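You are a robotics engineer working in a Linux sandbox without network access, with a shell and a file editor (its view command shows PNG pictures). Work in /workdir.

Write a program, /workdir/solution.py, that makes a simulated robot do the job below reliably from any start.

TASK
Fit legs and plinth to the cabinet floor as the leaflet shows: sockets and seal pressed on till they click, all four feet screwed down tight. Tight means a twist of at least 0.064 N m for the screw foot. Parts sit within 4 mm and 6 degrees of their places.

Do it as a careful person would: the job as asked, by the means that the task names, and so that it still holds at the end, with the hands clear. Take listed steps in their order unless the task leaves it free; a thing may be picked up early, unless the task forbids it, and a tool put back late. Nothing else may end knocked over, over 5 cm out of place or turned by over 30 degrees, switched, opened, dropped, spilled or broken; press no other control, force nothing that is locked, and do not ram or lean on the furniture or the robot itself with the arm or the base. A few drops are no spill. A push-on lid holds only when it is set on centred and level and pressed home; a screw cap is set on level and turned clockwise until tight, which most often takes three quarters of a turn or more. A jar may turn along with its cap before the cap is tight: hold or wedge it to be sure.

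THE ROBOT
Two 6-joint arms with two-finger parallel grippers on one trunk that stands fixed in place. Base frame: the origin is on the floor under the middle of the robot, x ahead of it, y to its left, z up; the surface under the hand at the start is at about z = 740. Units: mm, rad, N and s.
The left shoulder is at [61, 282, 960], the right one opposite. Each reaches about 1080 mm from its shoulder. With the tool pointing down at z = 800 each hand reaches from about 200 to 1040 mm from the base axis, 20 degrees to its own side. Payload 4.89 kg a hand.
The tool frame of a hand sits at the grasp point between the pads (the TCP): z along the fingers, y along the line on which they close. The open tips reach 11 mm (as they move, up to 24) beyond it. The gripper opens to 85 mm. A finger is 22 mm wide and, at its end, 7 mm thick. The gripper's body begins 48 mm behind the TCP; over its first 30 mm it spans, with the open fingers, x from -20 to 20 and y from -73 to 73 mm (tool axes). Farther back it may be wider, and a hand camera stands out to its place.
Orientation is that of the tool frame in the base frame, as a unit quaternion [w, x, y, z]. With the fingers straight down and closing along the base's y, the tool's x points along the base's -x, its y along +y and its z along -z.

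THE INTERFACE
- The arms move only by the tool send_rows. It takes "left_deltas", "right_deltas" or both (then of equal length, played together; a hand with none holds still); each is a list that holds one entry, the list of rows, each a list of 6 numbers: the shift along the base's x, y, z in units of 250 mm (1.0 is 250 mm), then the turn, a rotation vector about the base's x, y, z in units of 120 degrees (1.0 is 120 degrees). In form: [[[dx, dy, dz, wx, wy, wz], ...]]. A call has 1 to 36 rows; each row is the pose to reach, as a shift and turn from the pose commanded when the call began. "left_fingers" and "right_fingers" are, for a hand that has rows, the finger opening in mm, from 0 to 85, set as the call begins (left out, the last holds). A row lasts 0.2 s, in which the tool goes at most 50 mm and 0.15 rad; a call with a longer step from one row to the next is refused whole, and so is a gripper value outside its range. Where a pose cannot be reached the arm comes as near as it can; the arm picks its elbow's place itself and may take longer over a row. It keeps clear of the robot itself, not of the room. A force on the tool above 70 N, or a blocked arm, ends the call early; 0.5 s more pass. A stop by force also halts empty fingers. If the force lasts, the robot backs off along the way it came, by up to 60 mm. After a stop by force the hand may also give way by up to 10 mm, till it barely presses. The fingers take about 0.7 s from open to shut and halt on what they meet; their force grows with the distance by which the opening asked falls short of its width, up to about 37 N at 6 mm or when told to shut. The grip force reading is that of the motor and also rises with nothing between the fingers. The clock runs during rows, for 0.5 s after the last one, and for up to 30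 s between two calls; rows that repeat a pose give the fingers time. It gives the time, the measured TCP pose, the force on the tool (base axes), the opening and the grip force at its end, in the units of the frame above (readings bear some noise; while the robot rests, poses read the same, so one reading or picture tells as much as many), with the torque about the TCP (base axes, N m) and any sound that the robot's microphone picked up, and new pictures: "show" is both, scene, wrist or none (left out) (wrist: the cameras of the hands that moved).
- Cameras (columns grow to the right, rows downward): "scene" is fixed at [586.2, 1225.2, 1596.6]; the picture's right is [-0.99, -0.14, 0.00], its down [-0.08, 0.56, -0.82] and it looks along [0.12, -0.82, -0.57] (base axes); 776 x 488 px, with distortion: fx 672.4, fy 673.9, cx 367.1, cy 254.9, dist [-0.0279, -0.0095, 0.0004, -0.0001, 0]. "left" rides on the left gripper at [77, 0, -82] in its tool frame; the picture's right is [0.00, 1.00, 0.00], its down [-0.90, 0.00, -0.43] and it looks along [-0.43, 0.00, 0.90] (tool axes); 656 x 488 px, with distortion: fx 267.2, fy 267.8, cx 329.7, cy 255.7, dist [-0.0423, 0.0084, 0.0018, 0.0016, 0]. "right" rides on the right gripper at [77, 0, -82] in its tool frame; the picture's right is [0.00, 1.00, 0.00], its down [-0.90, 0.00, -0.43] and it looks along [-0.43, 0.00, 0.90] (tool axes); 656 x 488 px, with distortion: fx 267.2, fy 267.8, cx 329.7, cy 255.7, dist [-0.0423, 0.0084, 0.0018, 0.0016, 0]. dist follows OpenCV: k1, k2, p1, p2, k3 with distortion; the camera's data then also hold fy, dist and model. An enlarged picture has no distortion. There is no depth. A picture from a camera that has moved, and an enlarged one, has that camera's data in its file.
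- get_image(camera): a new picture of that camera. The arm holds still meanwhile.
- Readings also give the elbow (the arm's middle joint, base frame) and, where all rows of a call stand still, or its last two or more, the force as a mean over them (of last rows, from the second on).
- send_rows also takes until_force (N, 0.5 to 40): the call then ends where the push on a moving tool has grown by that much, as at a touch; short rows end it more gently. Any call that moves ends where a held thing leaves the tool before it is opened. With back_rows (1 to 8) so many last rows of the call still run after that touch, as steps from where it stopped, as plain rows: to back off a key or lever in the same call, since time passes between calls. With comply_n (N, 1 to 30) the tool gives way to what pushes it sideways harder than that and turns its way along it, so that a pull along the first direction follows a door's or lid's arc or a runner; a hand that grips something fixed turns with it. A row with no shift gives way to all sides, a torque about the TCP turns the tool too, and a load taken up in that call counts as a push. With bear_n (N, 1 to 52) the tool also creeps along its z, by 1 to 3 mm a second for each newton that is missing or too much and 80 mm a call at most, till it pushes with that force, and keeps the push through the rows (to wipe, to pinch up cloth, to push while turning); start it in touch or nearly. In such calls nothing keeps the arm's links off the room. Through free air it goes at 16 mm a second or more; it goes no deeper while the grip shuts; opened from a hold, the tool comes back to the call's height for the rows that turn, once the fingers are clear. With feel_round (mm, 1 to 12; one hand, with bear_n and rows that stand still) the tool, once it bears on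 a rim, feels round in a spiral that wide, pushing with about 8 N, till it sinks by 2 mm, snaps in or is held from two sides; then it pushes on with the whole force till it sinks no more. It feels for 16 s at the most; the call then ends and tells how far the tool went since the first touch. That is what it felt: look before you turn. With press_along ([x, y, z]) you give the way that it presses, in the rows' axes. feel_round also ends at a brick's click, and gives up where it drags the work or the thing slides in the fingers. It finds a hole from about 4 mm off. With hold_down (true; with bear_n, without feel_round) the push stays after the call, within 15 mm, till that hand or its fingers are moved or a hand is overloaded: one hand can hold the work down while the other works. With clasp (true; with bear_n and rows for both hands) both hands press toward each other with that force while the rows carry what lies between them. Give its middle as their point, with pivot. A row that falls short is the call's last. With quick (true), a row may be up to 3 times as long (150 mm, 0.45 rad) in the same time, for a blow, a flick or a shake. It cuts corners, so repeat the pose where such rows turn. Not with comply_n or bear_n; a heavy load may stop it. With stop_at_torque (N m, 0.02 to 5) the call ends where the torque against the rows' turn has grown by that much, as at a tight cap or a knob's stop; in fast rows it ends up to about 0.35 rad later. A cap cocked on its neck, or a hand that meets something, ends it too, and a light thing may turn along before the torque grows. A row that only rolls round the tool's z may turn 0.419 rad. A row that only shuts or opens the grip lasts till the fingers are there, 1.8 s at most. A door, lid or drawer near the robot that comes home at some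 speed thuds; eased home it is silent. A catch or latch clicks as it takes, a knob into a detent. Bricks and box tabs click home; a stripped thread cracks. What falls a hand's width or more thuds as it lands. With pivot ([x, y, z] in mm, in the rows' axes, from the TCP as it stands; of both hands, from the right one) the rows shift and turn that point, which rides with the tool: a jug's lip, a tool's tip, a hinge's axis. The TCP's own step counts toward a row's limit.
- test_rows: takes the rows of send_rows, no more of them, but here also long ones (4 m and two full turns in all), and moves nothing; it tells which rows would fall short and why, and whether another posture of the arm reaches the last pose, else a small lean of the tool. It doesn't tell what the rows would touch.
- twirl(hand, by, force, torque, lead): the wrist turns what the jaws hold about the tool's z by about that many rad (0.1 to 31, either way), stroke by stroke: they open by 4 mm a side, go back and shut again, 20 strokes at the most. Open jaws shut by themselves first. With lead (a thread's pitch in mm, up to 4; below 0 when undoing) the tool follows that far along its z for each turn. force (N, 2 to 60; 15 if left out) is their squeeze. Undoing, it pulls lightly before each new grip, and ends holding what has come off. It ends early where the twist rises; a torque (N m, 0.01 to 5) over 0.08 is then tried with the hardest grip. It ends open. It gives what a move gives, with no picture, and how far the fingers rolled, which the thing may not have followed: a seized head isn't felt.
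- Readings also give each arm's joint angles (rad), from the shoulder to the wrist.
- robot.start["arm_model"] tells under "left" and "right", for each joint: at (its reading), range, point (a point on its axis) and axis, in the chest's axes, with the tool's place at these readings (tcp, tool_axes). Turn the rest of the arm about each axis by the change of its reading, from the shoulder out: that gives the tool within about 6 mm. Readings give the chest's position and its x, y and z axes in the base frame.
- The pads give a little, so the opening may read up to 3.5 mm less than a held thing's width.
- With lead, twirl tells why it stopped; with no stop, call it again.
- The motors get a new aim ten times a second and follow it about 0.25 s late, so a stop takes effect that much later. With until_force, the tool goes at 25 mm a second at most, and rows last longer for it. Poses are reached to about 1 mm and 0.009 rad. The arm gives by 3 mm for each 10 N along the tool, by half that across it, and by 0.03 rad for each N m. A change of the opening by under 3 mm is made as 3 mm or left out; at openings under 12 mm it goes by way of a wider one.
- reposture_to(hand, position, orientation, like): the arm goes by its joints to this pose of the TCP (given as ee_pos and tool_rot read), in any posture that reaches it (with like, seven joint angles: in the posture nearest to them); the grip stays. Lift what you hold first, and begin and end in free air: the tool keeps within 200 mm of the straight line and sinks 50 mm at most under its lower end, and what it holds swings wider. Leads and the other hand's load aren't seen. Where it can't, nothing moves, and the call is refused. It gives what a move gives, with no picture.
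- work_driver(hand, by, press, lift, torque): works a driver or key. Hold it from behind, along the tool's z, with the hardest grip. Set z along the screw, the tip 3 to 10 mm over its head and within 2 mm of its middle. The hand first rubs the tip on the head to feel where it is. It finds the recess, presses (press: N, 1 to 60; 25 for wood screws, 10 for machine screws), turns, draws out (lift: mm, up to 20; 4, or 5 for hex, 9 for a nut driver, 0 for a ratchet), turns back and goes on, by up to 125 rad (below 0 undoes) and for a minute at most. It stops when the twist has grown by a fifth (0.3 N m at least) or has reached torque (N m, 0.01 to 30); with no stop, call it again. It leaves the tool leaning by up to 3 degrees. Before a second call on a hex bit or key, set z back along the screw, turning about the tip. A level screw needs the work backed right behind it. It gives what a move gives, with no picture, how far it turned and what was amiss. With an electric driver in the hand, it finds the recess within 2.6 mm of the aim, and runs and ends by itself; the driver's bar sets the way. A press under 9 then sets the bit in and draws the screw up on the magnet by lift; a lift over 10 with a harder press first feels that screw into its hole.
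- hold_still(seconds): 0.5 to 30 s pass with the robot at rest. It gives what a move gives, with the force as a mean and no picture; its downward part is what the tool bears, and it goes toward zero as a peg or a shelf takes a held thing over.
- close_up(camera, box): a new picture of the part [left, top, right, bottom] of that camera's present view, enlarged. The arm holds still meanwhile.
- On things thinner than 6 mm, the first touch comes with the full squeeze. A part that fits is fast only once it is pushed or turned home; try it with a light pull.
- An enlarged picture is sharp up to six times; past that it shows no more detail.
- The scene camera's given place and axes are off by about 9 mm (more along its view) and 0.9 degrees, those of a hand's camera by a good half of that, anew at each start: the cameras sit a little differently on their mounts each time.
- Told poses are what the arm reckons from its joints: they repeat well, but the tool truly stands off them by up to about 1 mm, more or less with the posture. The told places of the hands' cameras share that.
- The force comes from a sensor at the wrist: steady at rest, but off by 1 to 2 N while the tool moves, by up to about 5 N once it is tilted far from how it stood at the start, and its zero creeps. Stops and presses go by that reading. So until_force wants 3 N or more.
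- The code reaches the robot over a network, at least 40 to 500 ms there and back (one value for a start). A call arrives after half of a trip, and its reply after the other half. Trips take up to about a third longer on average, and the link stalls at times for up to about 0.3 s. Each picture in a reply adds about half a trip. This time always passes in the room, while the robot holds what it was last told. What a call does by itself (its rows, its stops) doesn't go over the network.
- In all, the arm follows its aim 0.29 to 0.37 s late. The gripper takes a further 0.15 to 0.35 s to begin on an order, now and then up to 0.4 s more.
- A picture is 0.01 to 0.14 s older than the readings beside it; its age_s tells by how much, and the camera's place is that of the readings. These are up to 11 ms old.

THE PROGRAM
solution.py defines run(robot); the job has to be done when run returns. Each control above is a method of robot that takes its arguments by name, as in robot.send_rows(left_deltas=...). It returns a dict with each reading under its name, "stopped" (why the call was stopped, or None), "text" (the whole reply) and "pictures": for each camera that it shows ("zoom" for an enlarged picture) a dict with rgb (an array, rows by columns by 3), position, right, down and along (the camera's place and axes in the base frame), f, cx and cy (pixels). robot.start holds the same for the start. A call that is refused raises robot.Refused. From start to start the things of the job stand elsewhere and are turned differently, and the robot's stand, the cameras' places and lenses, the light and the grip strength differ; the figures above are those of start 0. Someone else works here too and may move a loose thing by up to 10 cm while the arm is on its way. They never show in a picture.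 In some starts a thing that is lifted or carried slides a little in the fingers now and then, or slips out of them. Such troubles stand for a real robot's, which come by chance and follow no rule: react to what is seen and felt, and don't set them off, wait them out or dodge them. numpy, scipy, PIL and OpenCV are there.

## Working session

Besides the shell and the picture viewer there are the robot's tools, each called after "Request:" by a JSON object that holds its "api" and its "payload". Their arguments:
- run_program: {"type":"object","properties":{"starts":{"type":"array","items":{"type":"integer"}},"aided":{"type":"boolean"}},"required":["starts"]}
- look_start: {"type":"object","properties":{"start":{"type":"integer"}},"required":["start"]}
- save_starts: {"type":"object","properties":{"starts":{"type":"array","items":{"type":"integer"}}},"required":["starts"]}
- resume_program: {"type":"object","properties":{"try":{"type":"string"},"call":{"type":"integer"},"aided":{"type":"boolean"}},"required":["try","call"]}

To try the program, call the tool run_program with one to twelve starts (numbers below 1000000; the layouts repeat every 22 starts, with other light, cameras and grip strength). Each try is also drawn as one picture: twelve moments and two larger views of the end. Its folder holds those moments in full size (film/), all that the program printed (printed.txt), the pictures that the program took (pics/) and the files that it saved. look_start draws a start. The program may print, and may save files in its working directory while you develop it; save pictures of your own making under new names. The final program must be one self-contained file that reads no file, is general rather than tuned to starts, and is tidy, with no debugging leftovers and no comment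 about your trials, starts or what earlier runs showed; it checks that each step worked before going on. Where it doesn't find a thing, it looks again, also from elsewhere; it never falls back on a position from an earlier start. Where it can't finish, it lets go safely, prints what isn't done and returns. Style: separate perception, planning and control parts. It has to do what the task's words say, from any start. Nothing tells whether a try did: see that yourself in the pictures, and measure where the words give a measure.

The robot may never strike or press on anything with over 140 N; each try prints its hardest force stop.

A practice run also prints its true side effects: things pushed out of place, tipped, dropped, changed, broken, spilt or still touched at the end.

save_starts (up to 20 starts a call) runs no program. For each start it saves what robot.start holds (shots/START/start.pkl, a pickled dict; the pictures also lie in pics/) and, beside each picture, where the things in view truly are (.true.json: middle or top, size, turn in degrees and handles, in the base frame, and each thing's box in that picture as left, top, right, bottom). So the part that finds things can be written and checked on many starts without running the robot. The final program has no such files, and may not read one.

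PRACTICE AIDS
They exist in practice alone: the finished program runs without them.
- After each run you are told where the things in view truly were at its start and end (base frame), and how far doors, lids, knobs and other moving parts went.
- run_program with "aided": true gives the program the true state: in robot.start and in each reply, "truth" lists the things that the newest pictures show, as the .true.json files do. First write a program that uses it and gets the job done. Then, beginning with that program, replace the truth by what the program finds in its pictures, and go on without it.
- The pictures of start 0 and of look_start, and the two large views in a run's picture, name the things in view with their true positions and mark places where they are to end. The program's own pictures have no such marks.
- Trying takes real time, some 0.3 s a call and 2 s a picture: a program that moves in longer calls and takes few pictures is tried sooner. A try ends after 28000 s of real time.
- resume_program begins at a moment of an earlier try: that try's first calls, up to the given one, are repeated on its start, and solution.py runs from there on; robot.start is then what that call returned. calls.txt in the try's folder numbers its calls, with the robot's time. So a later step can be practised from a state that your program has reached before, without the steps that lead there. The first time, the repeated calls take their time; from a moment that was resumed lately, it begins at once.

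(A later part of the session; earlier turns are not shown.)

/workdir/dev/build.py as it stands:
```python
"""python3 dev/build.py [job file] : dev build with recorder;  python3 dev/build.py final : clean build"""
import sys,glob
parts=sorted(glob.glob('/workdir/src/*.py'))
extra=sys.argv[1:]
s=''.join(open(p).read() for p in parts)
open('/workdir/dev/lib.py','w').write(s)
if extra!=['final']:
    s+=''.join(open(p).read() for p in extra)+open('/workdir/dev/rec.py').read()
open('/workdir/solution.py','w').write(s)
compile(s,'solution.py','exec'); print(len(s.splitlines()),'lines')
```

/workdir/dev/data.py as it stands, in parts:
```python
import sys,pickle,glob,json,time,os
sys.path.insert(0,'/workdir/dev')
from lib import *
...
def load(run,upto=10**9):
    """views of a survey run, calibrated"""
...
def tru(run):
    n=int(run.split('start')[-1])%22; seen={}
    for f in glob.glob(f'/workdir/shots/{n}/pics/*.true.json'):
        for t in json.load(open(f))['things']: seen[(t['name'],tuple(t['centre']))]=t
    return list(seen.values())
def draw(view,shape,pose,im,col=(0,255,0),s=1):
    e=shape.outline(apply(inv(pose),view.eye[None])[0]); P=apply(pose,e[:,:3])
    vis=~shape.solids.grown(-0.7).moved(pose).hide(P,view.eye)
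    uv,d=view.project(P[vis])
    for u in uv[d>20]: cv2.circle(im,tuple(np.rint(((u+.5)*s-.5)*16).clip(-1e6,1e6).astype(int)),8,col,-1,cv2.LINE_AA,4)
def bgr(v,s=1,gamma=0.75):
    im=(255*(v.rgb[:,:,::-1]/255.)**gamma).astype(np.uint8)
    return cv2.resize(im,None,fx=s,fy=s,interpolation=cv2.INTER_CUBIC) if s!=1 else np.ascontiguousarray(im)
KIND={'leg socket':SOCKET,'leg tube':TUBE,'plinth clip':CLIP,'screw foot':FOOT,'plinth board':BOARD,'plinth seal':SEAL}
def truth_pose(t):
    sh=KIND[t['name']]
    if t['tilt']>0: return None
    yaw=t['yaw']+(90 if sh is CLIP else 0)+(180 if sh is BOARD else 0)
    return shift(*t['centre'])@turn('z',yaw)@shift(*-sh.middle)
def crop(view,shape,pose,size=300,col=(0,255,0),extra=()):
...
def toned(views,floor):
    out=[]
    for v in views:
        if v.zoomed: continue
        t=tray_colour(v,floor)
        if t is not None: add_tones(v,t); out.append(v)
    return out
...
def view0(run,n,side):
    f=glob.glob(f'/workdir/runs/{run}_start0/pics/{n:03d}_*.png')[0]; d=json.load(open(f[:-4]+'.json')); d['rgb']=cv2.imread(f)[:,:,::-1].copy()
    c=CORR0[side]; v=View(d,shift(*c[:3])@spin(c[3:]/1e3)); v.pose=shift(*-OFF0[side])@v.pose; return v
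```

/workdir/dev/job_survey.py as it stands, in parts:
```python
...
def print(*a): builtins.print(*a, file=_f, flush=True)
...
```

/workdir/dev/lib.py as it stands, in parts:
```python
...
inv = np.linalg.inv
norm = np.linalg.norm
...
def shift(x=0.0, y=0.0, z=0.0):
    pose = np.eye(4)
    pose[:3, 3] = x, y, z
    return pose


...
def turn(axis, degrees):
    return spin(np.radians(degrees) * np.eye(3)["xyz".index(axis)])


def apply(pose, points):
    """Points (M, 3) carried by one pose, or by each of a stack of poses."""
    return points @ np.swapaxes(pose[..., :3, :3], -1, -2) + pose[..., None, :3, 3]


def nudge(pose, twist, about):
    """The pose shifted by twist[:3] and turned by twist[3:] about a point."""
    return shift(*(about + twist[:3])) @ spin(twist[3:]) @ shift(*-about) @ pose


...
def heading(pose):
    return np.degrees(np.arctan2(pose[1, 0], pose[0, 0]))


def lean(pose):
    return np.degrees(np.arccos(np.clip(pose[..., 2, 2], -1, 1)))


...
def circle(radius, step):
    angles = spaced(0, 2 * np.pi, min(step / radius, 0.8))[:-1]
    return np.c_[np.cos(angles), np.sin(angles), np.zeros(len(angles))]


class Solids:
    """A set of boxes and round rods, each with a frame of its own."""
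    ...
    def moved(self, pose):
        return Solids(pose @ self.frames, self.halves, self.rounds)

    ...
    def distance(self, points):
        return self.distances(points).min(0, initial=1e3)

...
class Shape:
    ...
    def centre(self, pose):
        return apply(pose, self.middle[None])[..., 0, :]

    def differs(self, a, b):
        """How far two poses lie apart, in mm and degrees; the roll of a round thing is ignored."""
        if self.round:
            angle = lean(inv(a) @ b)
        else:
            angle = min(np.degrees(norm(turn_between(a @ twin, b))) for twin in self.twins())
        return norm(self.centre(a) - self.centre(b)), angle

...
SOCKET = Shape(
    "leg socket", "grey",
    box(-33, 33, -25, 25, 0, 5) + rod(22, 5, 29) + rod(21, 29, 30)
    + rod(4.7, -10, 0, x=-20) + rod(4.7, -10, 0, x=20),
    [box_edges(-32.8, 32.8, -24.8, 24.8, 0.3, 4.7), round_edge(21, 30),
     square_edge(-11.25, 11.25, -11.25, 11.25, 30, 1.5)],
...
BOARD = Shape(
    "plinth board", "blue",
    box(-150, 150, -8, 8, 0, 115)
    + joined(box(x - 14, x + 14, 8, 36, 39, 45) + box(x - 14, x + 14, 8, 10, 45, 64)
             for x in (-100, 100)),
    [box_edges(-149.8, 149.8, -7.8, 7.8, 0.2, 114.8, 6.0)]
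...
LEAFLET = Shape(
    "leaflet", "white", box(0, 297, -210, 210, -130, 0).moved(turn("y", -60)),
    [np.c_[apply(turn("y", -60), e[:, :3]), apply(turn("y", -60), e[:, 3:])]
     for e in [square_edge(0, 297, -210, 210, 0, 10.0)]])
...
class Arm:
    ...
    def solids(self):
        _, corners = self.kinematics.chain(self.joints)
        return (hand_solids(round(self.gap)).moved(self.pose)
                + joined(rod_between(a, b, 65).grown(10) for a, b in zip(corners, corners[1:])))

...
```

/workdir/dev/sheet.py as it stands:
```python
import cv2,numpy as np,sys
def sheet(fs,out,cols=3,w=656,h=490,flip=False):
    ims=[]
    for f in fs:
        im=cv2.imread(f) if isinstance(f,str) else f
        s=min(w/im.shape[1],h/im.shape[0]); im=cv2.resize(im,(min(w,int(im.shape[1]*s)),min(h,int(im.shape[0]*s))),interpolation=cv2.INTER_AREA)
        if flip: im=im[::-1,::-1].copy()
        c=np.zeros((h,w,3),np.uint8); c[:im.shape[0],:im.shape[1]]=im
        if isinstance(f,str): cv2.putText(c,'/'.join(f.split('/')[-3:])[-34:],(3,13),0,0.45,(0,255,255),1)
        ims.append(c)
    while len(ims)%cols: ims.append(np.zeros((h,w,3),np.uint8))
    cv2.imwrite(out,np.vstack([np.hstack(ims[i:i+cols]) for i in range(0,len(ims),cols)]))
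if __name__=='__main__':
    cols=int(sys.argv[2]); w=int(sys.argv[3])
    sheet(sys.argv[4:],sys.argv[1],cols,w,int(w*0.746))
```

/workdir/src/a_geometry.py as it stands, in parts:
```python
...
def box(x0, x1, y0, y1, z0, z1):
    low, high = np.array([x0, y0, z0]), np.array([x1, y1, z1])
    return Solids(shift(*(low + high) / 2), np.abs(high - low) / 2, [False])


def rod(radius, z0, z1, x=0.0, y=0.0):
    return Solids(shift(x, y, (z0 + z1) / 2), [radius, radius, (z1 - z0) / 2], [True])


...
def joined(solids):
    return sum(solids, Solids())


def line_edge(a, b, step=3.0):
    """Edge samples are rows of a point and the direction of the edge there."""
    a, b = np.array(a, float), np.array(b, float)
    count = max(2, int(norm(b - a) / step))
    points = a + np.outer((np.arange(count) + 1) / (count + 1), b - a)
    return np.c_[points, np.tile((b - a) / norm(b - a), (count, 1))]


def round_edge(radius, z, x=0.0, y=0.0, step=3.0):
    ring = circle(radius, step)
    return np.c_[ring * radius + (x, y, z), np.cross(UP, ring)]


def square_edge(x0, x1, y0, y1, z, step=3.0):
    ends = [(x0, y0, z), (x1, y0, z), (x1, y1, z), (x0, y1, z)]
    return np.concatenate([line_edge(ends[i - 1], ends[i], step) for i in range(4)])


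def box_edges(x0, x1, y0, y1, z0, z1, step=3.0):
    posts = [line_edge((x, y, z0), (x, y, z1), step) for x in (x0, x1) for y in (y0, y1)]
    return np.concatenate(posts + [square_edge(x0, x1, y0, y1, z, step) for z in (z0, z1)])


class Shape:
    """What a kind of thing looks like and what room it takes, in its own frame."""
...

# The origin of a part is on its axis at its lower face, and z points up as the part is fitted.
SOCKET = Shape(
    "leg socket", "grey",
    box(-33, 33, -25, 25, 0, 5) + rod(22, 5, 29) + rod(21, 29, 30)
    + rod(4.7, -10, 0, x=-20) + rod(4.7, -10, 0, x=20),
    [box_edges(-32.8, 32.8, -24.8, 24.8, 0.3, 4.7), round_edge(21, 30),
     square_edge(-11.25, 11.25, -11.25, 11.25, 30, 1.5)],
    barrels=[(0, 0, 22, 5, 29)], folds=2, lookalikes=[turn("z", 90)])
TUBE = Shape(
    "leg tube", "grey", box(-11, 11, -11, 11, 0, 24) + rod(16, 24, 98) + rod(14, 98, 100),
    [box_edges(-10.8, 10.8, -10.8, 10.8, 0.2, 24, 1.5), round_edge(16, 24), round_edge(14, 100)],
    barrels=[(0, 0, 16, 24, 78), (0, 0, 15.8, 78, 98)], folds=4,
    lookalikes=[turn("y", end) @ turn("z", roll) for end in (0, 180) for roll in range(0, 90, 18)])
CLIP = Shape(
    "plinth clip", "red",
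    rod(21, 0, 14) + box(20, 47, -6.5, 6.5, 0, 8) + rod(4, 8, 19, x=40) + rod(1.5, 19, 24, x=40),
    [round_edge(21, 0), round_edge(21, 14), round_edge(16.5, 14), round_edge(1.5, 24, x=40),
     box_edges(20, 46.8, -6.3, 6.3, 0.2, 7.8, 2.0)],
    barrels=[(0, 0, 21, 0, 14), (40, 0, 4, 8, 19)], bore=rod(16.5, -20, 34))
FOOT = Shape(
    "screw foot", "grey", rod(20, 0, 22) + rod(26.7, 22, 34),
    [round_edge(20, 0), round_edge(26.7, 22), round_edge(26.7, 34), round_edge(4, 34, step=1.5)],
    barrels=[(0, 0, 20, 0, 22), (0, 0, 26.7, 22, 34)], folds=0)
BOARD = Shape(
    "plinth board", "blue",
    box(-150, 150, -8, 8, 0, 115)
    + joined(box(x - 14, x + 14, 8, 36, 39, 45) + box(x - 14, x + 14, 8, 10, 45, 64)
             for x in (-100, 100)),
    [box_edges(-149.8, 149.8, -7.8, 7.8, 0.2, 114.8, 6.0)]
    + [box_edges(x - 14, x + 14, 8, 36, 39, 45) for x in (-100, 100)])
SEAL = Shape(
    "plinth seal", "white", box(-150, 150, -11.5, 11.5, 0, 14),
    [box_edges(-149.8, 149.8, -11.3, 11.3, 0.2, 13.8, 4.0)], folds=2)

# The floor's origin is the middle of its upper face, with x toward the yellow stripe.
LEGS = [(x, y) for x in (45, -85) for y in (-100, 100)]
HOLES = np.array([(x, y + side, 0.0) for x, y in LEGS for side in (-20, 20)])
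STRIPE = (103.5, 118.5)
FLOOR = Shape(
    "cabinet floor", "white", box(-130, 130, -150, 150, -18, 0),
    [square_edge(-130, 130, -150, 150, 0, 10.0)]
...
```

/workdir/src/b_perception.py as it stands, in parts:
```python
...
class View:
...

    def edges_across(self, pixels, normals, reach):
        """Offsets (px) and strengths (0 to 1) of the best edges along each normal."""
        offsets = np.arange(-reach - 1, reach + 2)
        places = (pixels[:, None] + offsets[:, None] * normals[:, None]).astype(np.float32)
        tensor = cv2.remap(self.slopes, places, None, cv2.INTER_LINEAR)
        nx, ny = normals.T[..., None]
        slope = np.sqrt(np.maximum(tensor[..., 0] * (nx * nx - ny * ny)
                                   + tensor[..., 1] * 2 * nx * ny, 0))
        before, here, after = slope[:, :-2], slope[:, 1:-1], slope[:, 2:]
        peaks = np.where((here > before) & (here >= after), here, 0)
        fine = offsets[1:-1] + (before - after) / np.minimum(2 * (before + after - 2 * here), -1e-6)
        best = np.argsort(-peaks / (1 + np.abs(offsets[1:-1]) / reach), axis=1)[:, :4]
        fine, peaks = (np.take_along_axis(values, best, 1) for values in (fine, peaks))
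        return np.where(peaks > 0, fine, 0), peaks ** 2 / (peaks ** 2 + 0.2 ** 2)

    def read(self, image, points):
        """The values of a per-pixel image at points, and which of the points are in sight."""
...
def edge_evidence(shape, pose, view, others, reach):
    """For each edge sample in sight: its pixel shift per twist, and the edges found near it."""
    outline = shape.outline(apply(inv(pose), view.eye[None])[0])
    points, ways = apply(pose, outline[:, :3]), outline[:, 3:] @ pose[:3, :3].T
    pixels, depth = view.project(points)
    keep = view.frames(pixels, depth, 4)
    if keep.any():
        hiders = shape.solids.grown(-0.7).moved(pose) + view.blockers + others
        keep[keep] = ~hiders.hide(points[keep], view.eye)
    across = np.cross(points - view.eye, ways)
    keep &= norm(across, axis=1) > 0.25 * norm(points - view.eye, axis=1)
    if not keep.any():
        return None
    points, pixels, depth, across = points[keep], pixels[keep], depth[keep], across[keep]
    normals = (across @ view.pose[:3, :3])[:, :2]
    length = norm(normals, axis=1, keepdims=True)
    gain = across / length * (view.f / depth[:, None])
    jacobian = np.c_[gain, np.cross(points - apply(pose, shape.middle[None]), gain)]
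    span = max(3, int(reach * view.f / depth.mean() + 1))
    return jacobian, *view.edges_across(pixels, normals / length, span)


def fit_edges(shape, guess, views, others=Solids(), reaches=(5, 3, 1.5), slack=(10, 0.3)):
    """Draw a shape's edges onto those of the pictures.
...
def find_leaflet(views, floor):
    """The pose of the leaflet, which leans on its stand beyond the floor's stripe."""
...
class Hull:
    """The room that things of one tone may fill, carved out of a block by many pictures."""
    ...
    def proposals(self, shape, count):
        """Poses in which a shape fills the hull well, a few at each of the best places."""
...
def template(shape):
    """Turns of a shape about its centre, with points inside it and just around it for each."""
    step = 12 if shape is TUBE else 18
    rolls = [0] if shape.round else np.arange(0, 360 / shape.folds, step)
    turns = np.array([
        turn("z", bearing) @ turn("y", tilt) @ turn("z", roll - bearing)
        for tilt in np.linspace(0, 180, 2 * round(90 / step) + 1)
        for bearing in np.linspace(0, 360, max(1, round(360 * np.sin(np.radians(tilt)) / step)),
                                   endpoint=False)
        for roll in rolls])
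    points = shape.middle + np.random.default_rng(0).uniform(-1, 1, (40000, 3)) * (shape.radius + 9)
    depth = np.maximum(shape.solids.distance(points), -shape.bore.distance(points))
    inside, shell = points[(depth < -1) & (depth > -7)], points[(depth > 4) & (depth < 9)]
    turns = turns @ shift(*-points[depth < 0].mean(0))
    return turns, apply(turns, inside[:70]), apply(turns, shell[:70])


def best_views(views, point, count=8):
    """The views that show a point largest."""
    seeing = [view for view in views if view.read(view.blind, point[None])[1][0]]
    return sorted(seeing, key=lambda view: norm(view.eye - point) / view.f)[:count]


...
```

```bash
cd /workdir && python3 dev/build.py dev/job_survey.py && cat > dev/dbg1.py <<'EOF'
import sys; sys.path.insert(0,'/workdir/dev')
from data import *
run=sys.argv[1]
views,floor,truth,R=load(run); truth=tru(run); vs=toned(views,floor)
L=find_leaflet(vs,floor); known=LEAFLET.solids.moved(L)
t0=time.time()
hull=Hull('grey',vs,floor,((-215,-600,-30),(330,600,110)),known)
print('hull',time.time()-t0)
ims=[]
for z in (4,6,8,10,13,18):
    im=(hull.fill[:,:,z]*255).astype(np.uint8); im=cv2.cvtColor(cv2.resize(im,None,fx=2.6,fy=2.6,interpolation=cv2.INTER_NEAREST),cv2.COLOR_GRAY2BGR)
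    for t in truth:
        if t['name'] in KIND:
            c=apply(inv(hull.frame),np.array([t['centre']],float))[0]/4*2.6; cv2.circle(im,(int(c[1]),int(c[0])),3,(0,0,255),-1)
    cv2.putText(im,str(z*4-30),(5,15),0,0.5,(0,255,255)); ims.append(im[::-1,::-1])
cv2.imwrite('pics/dbg.png',np.vstack([np.hstack(ims[i:i+2]) for i in (0,2,4)]))
t0=time.time(); props=hull.proposals(SOCKET,18); print('props',time.time()-t0,len(props))
for t in truth:
    if t['name']=='leg socket':
        print(t['centre'],t['yaw'],t['tilt'])
        for p in props:
            if norm(SOCKET.centre(p)-t['centre'])<25:
                f=fit_edges(SOCKET,p,best_views(vs,SOCKET.centre(p)),Solids(),(7,5,3,1.5))
                print('   ',(SOCKET.centre(p)-t['centre']).round(),round(heading(p)),round(lean(p)),'->',(SOCKET.centre(f.pose)-t['centre']).round(),round(heading(f.pose)),round(lean(f.pose)),round(f.quality,2))
EOF
python3 dev/dbg1.py runs/013_start24
```

```text
1186 lines
hull 0.8132078647613525
props 0.5668299198150635 54
[646.0, 588.0, 774.0] 158.0 6
    [-6.  2. -1.] 126 18 -> [-1. -0. -1.] 142 3 0.31
    [-5. 11.  2.] 155 108 -> [-3. 13. -3.] 158 109 0.19
    [-2.  5. -1.] 90 18 -> [-2.  4. -3.] 81 8 0.25
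    [ 3. -2. 15.] 73 18 -> [-1.  5.  4.] 69 20 0.31
    [ 5. -5. 16.] 99 72 -> [ 5. -4. 12.] 106 64 0.17
    [ 4. -3. 16.] 113 72 -> [ 6. -0. 13.] 119 70 0.19
[670.0, 470.0, 774.0] -90.0 0
    [ 2. -4.  3.] 0 36 -> [ 5. -8. -1.] -10 46 0.22
    [-1.  0.  3.] 90 36 -> [ 0. -3.  5.] 89 19 0.32
    [ 1. -4.  3.] 28 54 -> [ 3. -5.  0.] 30 50 0.19
    [ 2. 15. -9.] 19 18 -> [ 2. 10. -8.] 16 20 0.21
    [ 3. 15. -9.] 90 0 -> [  2.  16. -14.] 87 13 0.21
    [ 2. 15. -1.] 90 180 -> [ 0. 12. -4.] 91 165 0.28
[758.0, 556.0, 774.0] 95.0 0
    [ 0. 10.  2.] 116 108 -> [-2.  6.  0.] 123 98 0.2
    [ 2.  5. -9.] 19 18 -> [ 3.  2. -4.] 20 18 0.23
    [ 3.  5. -5.] 54 0 -> [ 1.  5. -7.] 54 10 0.18
    [ -1. -16.   3.] -89 144 -> [ -2. -19.   1.] -84 161 0.26
    [ -1. -13.   5.] 119 90 -> [ -1. -14.   4.] -171 91 0.28
    [  2. -17.   3.] -11 126 -> [  5. -15.   2.] -3 117 0.18
[780.0, 462.0, 774.0] 152.0 5
    [-8.  1.  1.] 173 108 -> [-8.  1.  3.] 177 104 0.21
    [-6.  0.  0.] 127 72 -> [-7. -1. -2.] 129 68 0.21
    [-8.  2. -1.] -174 144 -> [-6.  2. -2.] 180 144 0.26
    [14. -6. -2.] 39 108 -> [13. -8. -2.] 42 114 0.22
    [14. -3.  2.] 51 108 -> [14. -7. -1.] 48 112 0.22
    [11. -4. -1.] 15 54 -> [10. -2. -2.] 10 56 0.2
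```

View /workdir/pics/dbg.png

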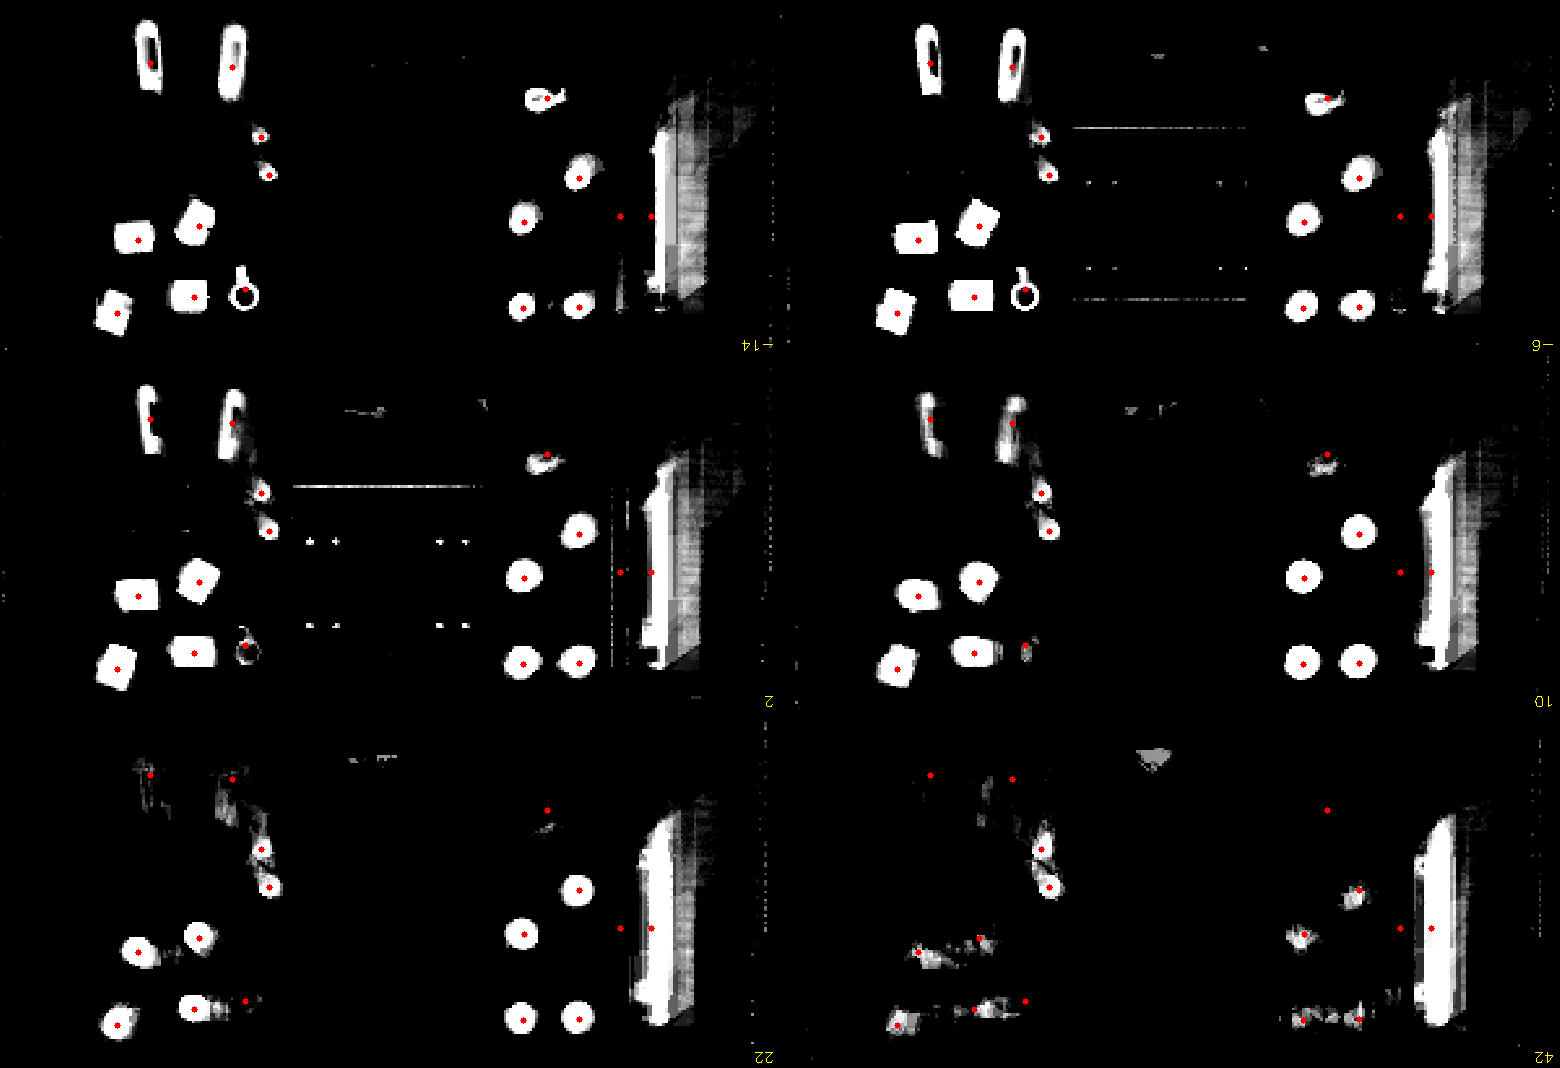

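```bash
cd /workdir && python3 - <<'EOF'
import re
p='src/b_perception.py'; s=open(p).read()
old=s[s.index("    points = shape.middle + np.random"):s.index("def best_views")]
new='''    points = shape.middle + np.random.default_rng(0).uniform(-1, 1, (20000, 3)) * shape.radius
    depth = np.maximum(shape.solids.distance(points), -shape.bore.distance(points))
    turns = turns @ shift(*-points[depth < 0].mean(0))
    ways = np.array([(turn("z", 137.5 * i) @ turn("y", rise))[:3, 0]
                     for i, rise in enumerate(np.linspace(-35, 25, 70))])
    corners = apply(turns, np.concatenate(list(shape.solids.corners())))
    rim = np.take_along_axis(corners, (corners @ ways.T).argmax(1)[..., None], 1)
    return turns, apply(turns, points[(depth < -1) & (depth > -7)][:70]), rim + 4 * ways


'''
s=s.replace(old,new)
open(p,'w').write(s)
EOF
python3 dev/build.py dev/job_survey.py && python3 dev/dbg1.py runs/013_start24
```

```text
1189 lines
hull 0.895226240158081
props 0.6401314735412598 54
[646.0, 588.0, 774.0] 158.0 6
    [-4.  1. -1.] 125 18 -> [-5.  3. -3.] 136 14 0.23
    [-4. -2. -1.] 95 36 -> [-4. -2.  1.] 99 31 0.2
    [-2.  0.  3.] 91 18 -> [-1. -2. -1.] 81 5 0.33
[670.0, 470.0, 774.0] -90.0 0
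    [ 2.  7. -1.] 73 18 -> [-1.  5. -6.] 80 26 0.22
    [-1.  2. -1.] 19 18 -> [ 0. -0. -2.] 19 16 0.23
    [ 2. -1.  3.] 19 18 -> [-0. -0. -2.] 18 3 0.34
[758.0, 556.0, 774.0] 95.0 0
    [-1.  5. -1.] 72 0 -> [ 0. -1. -1.] 95 0 0.69
    [-1. -0. -1.] 19 18 -> [ 3.  2. -3.] 22 18 0.23
    [-2.  1. -1.] 107 18 -> [ 0. -1. -1.] 95 0 0.69
[780.0, 462.0, 774.0] 152.0 5
    [ 1.  3. -1.] 72 0 -> [ 1. -1. -2.] 61 1 0.43
    [-1.  2.  3.] 125 36 -> [0. 3. 3.] 133 29 0.23
    [-0. -1. -1.] 143 18 -> [ 0. -1. -2.] 151 5 0.69
```

```bash
cd /workdir && python3 - <<'EOF'
p='src/b_perception.py'; s=open(p).read()
s=s.replace("def edges_across(self, pixels, normals, reach):","def edges_across(self, pixels, normals, reach, faint):")
s=s.replace("peaks ** 2 / (peaks ** 2 + 0.2 ** 2)","peaks ** 2 / (peaks ** 2 + faint ** 2)")
s=s.replace("view.edges_across(pixels, normals / length, span)","view.edges_across(pixels, normals / length, span, FAINT(reach))")
s+="FAINT=lambda r:0.2\n"
open(p,'w').write(s)
EOF
python3 dev/build.py dev/job_survey.py && cat > dev/dbg2.py <<'EOF'
import sys; sys.path.insert(0,'/workdir/dev')
from data import *
cases=[]
for run in ('runs/013_start24','runs/013_start27','runs/013_start30'):
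    views,floor,truth,R=load(run); truth=tru(run); vs=toned(views,floor)
    for t in truth:
        if t['name'] in('leg socket','screw foot','plinth clip') and t['tilt']==0:
            sh=KIND[t['name']]; p=truth_pose(t); b=best_views(vs,sh.centre(p)); f=fit_edges(sh,p,b); cases.append((sh,f.pose,b))
for name,fn,reaches in (('0.2',lambda r:0.2,(7,5,3,1.5)),('.6',lambda r:0.6 if r>2 else .2,(7,5,3,1.5)),('1.2',lambda r:1.2 if r>4 else .5 if r>2 else .2,(7,5,3,1.5)),('1.2 10',lambda r:1.2 if r>4 else .5 if r>2 else .2,(12,8,5,3,1.5)),('3 10',lambda r:r/7.5 if r<4 else r/4,(12,8,5,3,1.5))):
    lib.FAINT=fn; rng=np.random.default_rng(1); ok={}; t0=time.time()
    for sh,p,b in cases:
        for k in range(6):
            tw=np.r_[rng.normal(0,2.5,3),rng.normal(0,0.22,3)]
            f=fit_edges(sh,nudge(p,tw,sh.centre(p)),b,reaches=reaches); d,a=sh.differs(f.pose,p); ok.setdefault(sh.name,[]).append(d<2 and a<5)
    print(name,{k:round(np.mean(v),2) for k,v in ok.items()},round(time.time()-t0,1))
EOF
python3 dev/dbg2.py
```

```text
1190 lines
0.2 {'plinth clip': np.float64(0.92), 'screw foot': np.float64(0.97), 'leg socket': np.float64(0.9)} 4.4
.6 {'plinth clip': np.float64(0.92), 'screw foot': np.float64(0.92), 'leg socket': np.float64(0.92)} 4.4
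1.2 {'plinth clip': np.float64(0.92), 'screw foot': np.float64(0.83), 'leg socket': np.float64(0.85)} 4.3
1.2 10 {'plinth clip': np.float64(1.0), 'screw foot': np.float64(0.96), 'leg socket': np.float64(0.96)} 5.6
3 10 {'plinth clip': np.float64(1.0), 'screw foot': np.float64(0.9), 'leg socket': np.float64(0.94)} 5.6
```

```bash
cd /workdir && cat > dev/dbg3.py <<'EOF'
import sys; sys.path.insert(0,'/workdir/dev')
from data import *
run='runs/013_start24'
views,floor,truth,R=load(run); truth=tru(run); vs=toned(views,floor)
t=[t for t in truth if t['name']=='plinth board'][0]; p=truth_pose(t)
b=best_views(vs,BOARD.centre(p),8); f=fit_edges(BOARD,p,b); print(f.quality,f.samples)
q=p@shift(0,0,0)@turn('z',180); g=fit_edges(BOARD,q,b); print(g.quality,g.samples)
sheet([crop(v,BOARD,f.pose,520,None) for v in b[:6]],'pics/dbg.png',3,520,520)
EOF
python3 dev/dbg3.py; ls runs/007_start0/pics/*.png runs/008_start0/pics/*.png | wc -l; python3 dev/sheet.py pics/dbg2.png 8 200 runs/008_start0/pics/*.png
```

```text
0.7307877861418137 1764
0.6866677678852102 1443
54
```

View /workdir/pics/dbg.png

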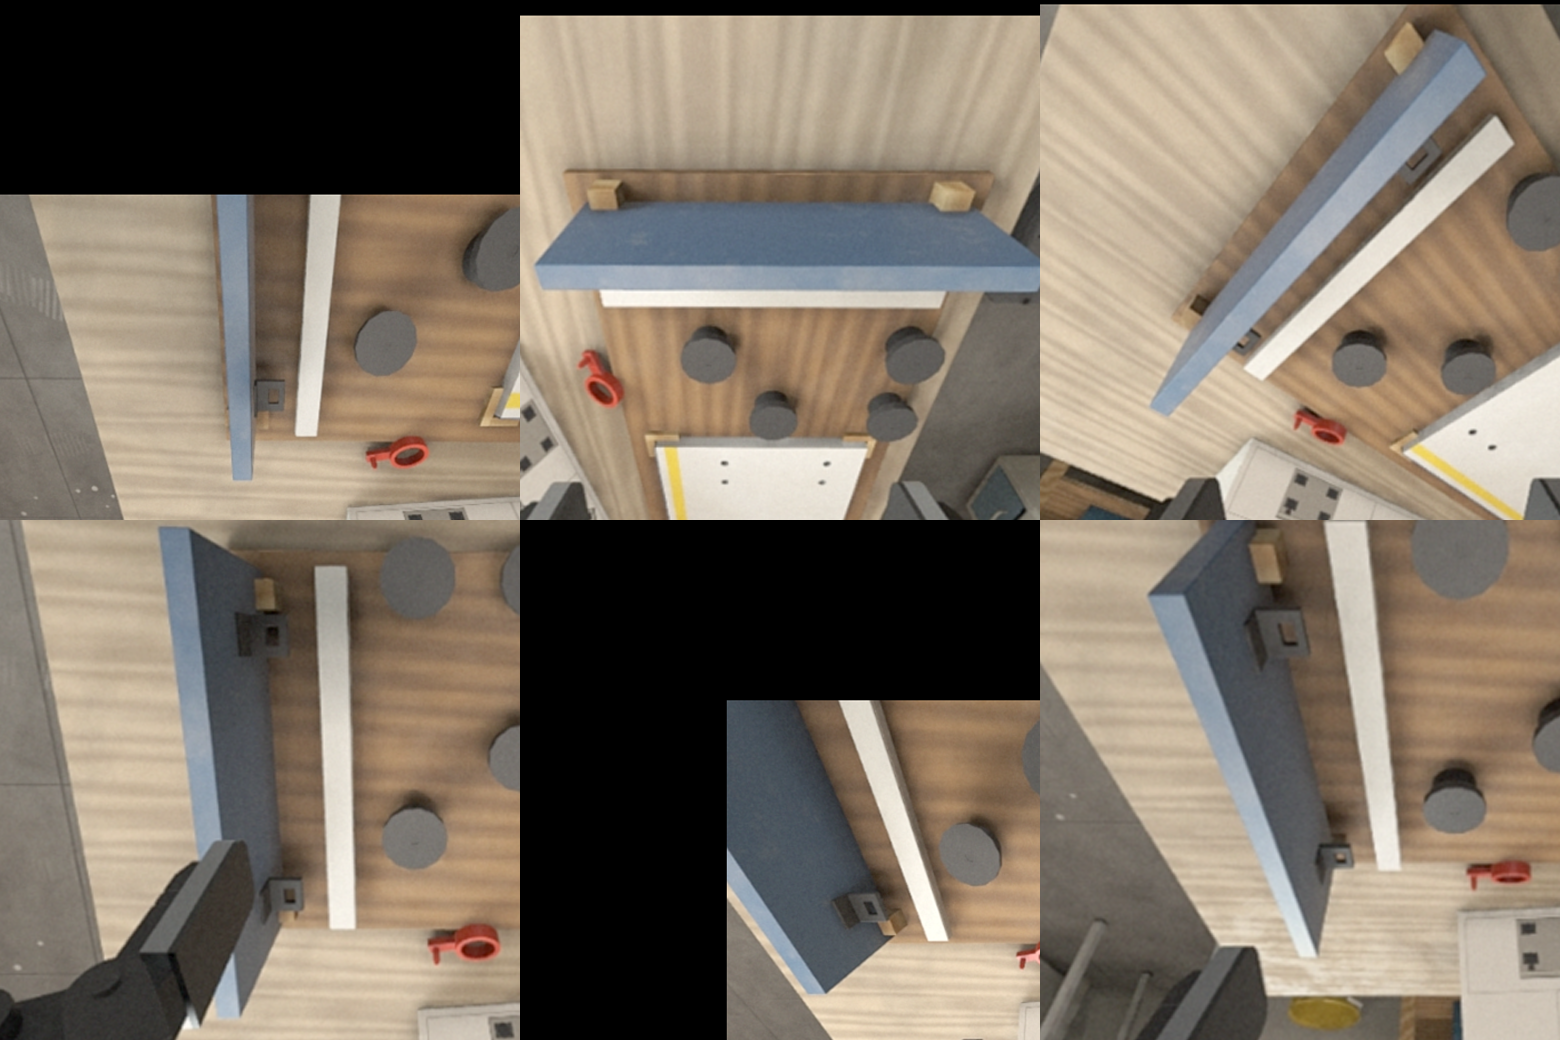

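View /workdir/pics/dbg2.png

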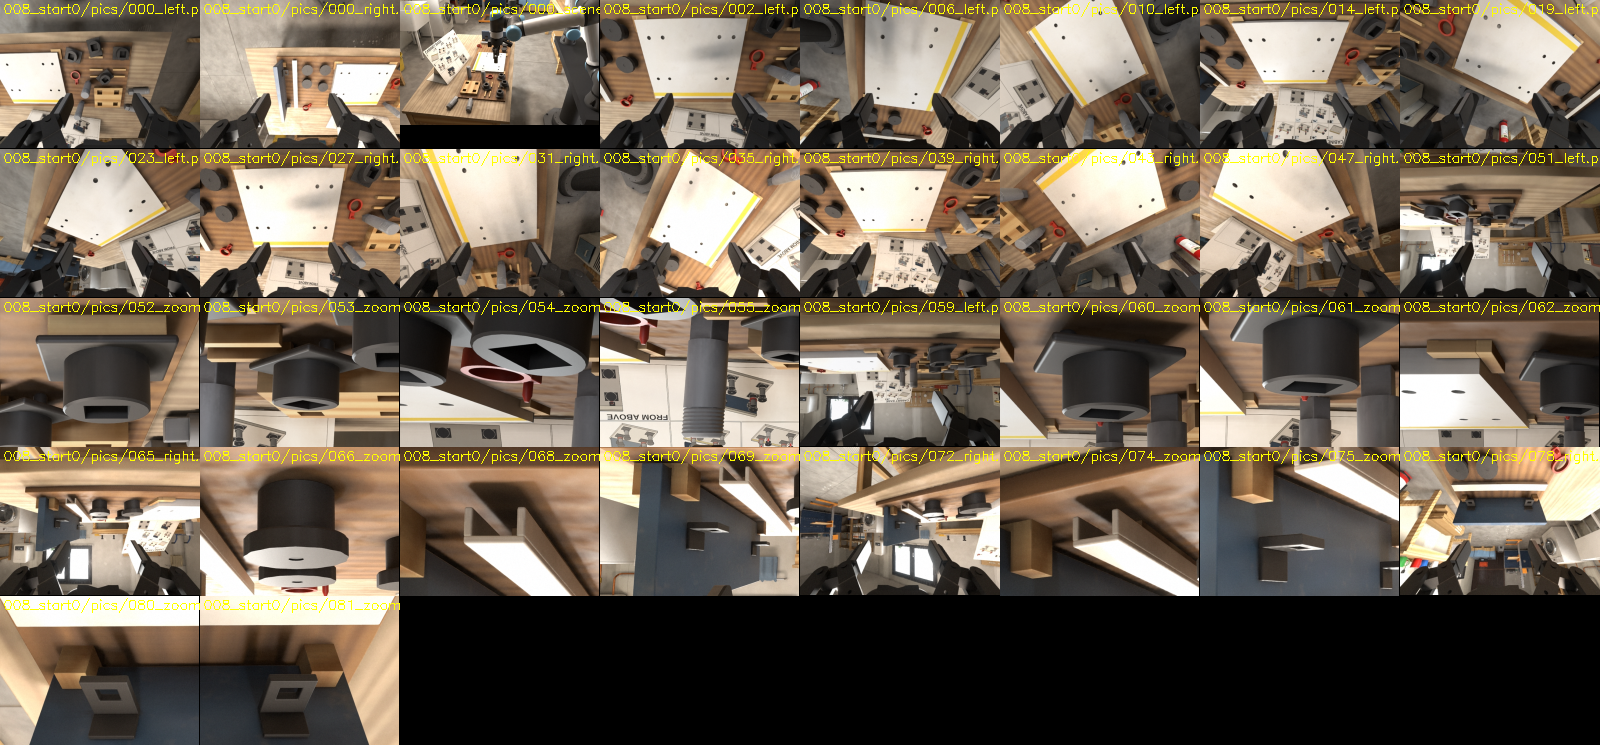

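```bash
cd /workdir && python3 - <<'EOF'
p='src/a_geometry.py'; s=open(p).read()
old=s[s.index("# The origin of a part is on its axis"):s.index("# The floor's origin")]
new='''# The origin of a part is on its axis at its lower face, and z points up as the part is fitted.
SOCKET = Shape(
    "leg socket", "grey",
    box(-33, 33, -25, 25, 0, 5) + rod(22, 5, 29) + rod(21, 29, 30)
    + rod(4.7, -10, 0, x=-20) + rod(4.7, -10, 0, x=20),
    [box_edges(-32.7, 32.7, -24.7, 24.7, 0.3, 4.7), round_edge(21, 30),
     square_edge(-11.35, 11.35, -11.35, 11.35, 30, 1.5)],
    barrels=[(0, 0, 22, 5, 29)], folds=2,
    lookalikes=[turn("z", roll) for roll in range(30, 180, 30)])
TUBE = Shape(
    "leg tube", "grey", box(-11, 11, -11, 11, 0, 24) + rod(16, 24, 98) + rod(14, 98, 100),
    [box_edges(-10.8, 10.8, -10.8, 10.8, 0.2, 24, 1.5), round_edge(16, 24), round_edge(14, 100)],
    barrels=[(0, 0, 16, 24, 78), (0, 0, 15.7, 78, 98)], folds=4,
    lookalikes=[turn("y", end) @ turn("z", roll) for end in (0, 180) for roll in range(0, 90, 18)])
CLIP = Shape(
    "plinth clip", "red",
    rod(21, 0, 14) + box(20, 47, -6.5, 6.5, 0, 8) + rod(4, 8, 19, x=40) + rod(1.5, 19, 24, x=40),
    [round_edge(radius, z) for radius in (16.5, 21) for z in (0, 14)]
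    + [round_edge(1.5, 24, x=40), box_edges(20, 46.8, -6.3, 6.3, 0.2, 7.8, 2.0)],
    barrels=[(0, 0, 21, 0, 14), (40, 0, 4, 8, 19)], bore=rod(16.5, -20, 34),
    lookalikes=[shift(z=-10) @ turn("x", 180)])
FOOT = Shape(
    "screw foot", "grey", rod(20, 0, 24) + rod(26.8, 24, 34),
    [round_edge(20, 0), round_edge(26.8, 24), round_edge(26.8, 34)],
    barrels=[(0, 0, 20, 0, 24), (0, 0, 26.8, 24, 34)], folds=0, lookalikes=[turn("x", 180)])
BOARD = Shape(
    "plinth board", "blue",
    box(-150, 150, -8, 8, 0, 115)
    + joined(box(x - 13.5, x + 13.5, 8, 36, 40, 45) + box(x - 13.5, x + 13.5, 8, 11, 45, 64)
             for x in (-100, 100)),
    [box_edges(-149.8, 149.8, -7.8, 7.8, 0.2, 114.8, 6.0)]
    + [edge for x in (-100, 100)
       for edge in (box_edges(x - 13.5, x + 13.5, 11, 36, 40, 45, 2.0),
                    square_edge(x - 6.75, x + 6.75, 21.25, 30.75, 45, 1.5),
                    box_edges(x - 13.5, x + 13.5, 8, 11, 45, 64))],
    lookalikes=[shift(y=-28) @ turn("z", 180), turn("y", 180), shift(y=-28) @ turn("x", 180)])
SEAL = Shape(
    "plinth seal", "white",
    box(-150, 150, -11.5, 11.5, 11, 14)
    + joined(box(-150, 150, 8.5 * side, 11.5 * side, 0, 11) for side in (-1, 1)),
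    [square_edge(-149.8, 149.8, -11.3, 11.3, 13.8, 4.0)]
    + [box_edges(-149.8, 149.8, 8.7 * side, 11.3 * side, 0.2, 11, 4.0)[:0] for side in (-1, 1)]
    + [line_edge((-150, y, 0), (150, y, 0), 4.0) for y in (-11.3, -8.6, 8.6, 11.3)]
    + [line_edge((x, y, 0), (x, y, 11), 2.0) for x in (-150, 150) for y in (-11.3, -8.6, 8.6, 11.3)],
    folds=2, lookalikes=[turn("x", roll) for roll in (90, 180, 270)])

'''
new=new.replace("    + [box_edges(-149.8, 149.8, 8.7 * side, 11.3 * side, 0.2, 11, 4.0)[:0] for side in (-1, 1)]\n","")
s=s.replace(old,new)
open(p,'w').write(s)
EOF
python3 dev/build.py dev/job_survey.py && cat > dev/dbg4.py <<'EOF'
import sys; sys.path.insert(0,'/workdir/dev')
from data import *
vs=[view0('008',n,'right') for n in (69,75,80,81,68,74,65,72,78)]
p=shift(795,-448,756); q=shift(795,-385,759)
f=fit_edges(BOARD,p,vs,reaches=(3,1.5,1)); g=fit_edges(SEAL,q,vs,reaches=(3,1.5,1)); print(f.pose[:3,3],f.quality,g.pose[:3,3],g.quality)
ims=[]
for v in vs[:6]:
    im=bgr(v,1,0.6); draw(v,BOARD,f.pose,im); draw(v,SEAL,g.pose,im,(0,0,255)); ims.append(im)
sheet(ims,'pics/dbg.png',3,600,450)
EOF
python3 dev/dbg4.py
```

```text
1201 lines
[ 794.96 -448.07  756.42] 0.5976035561483624 [ 794.94 -384.67  759.87] 0.8110014038002288
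```

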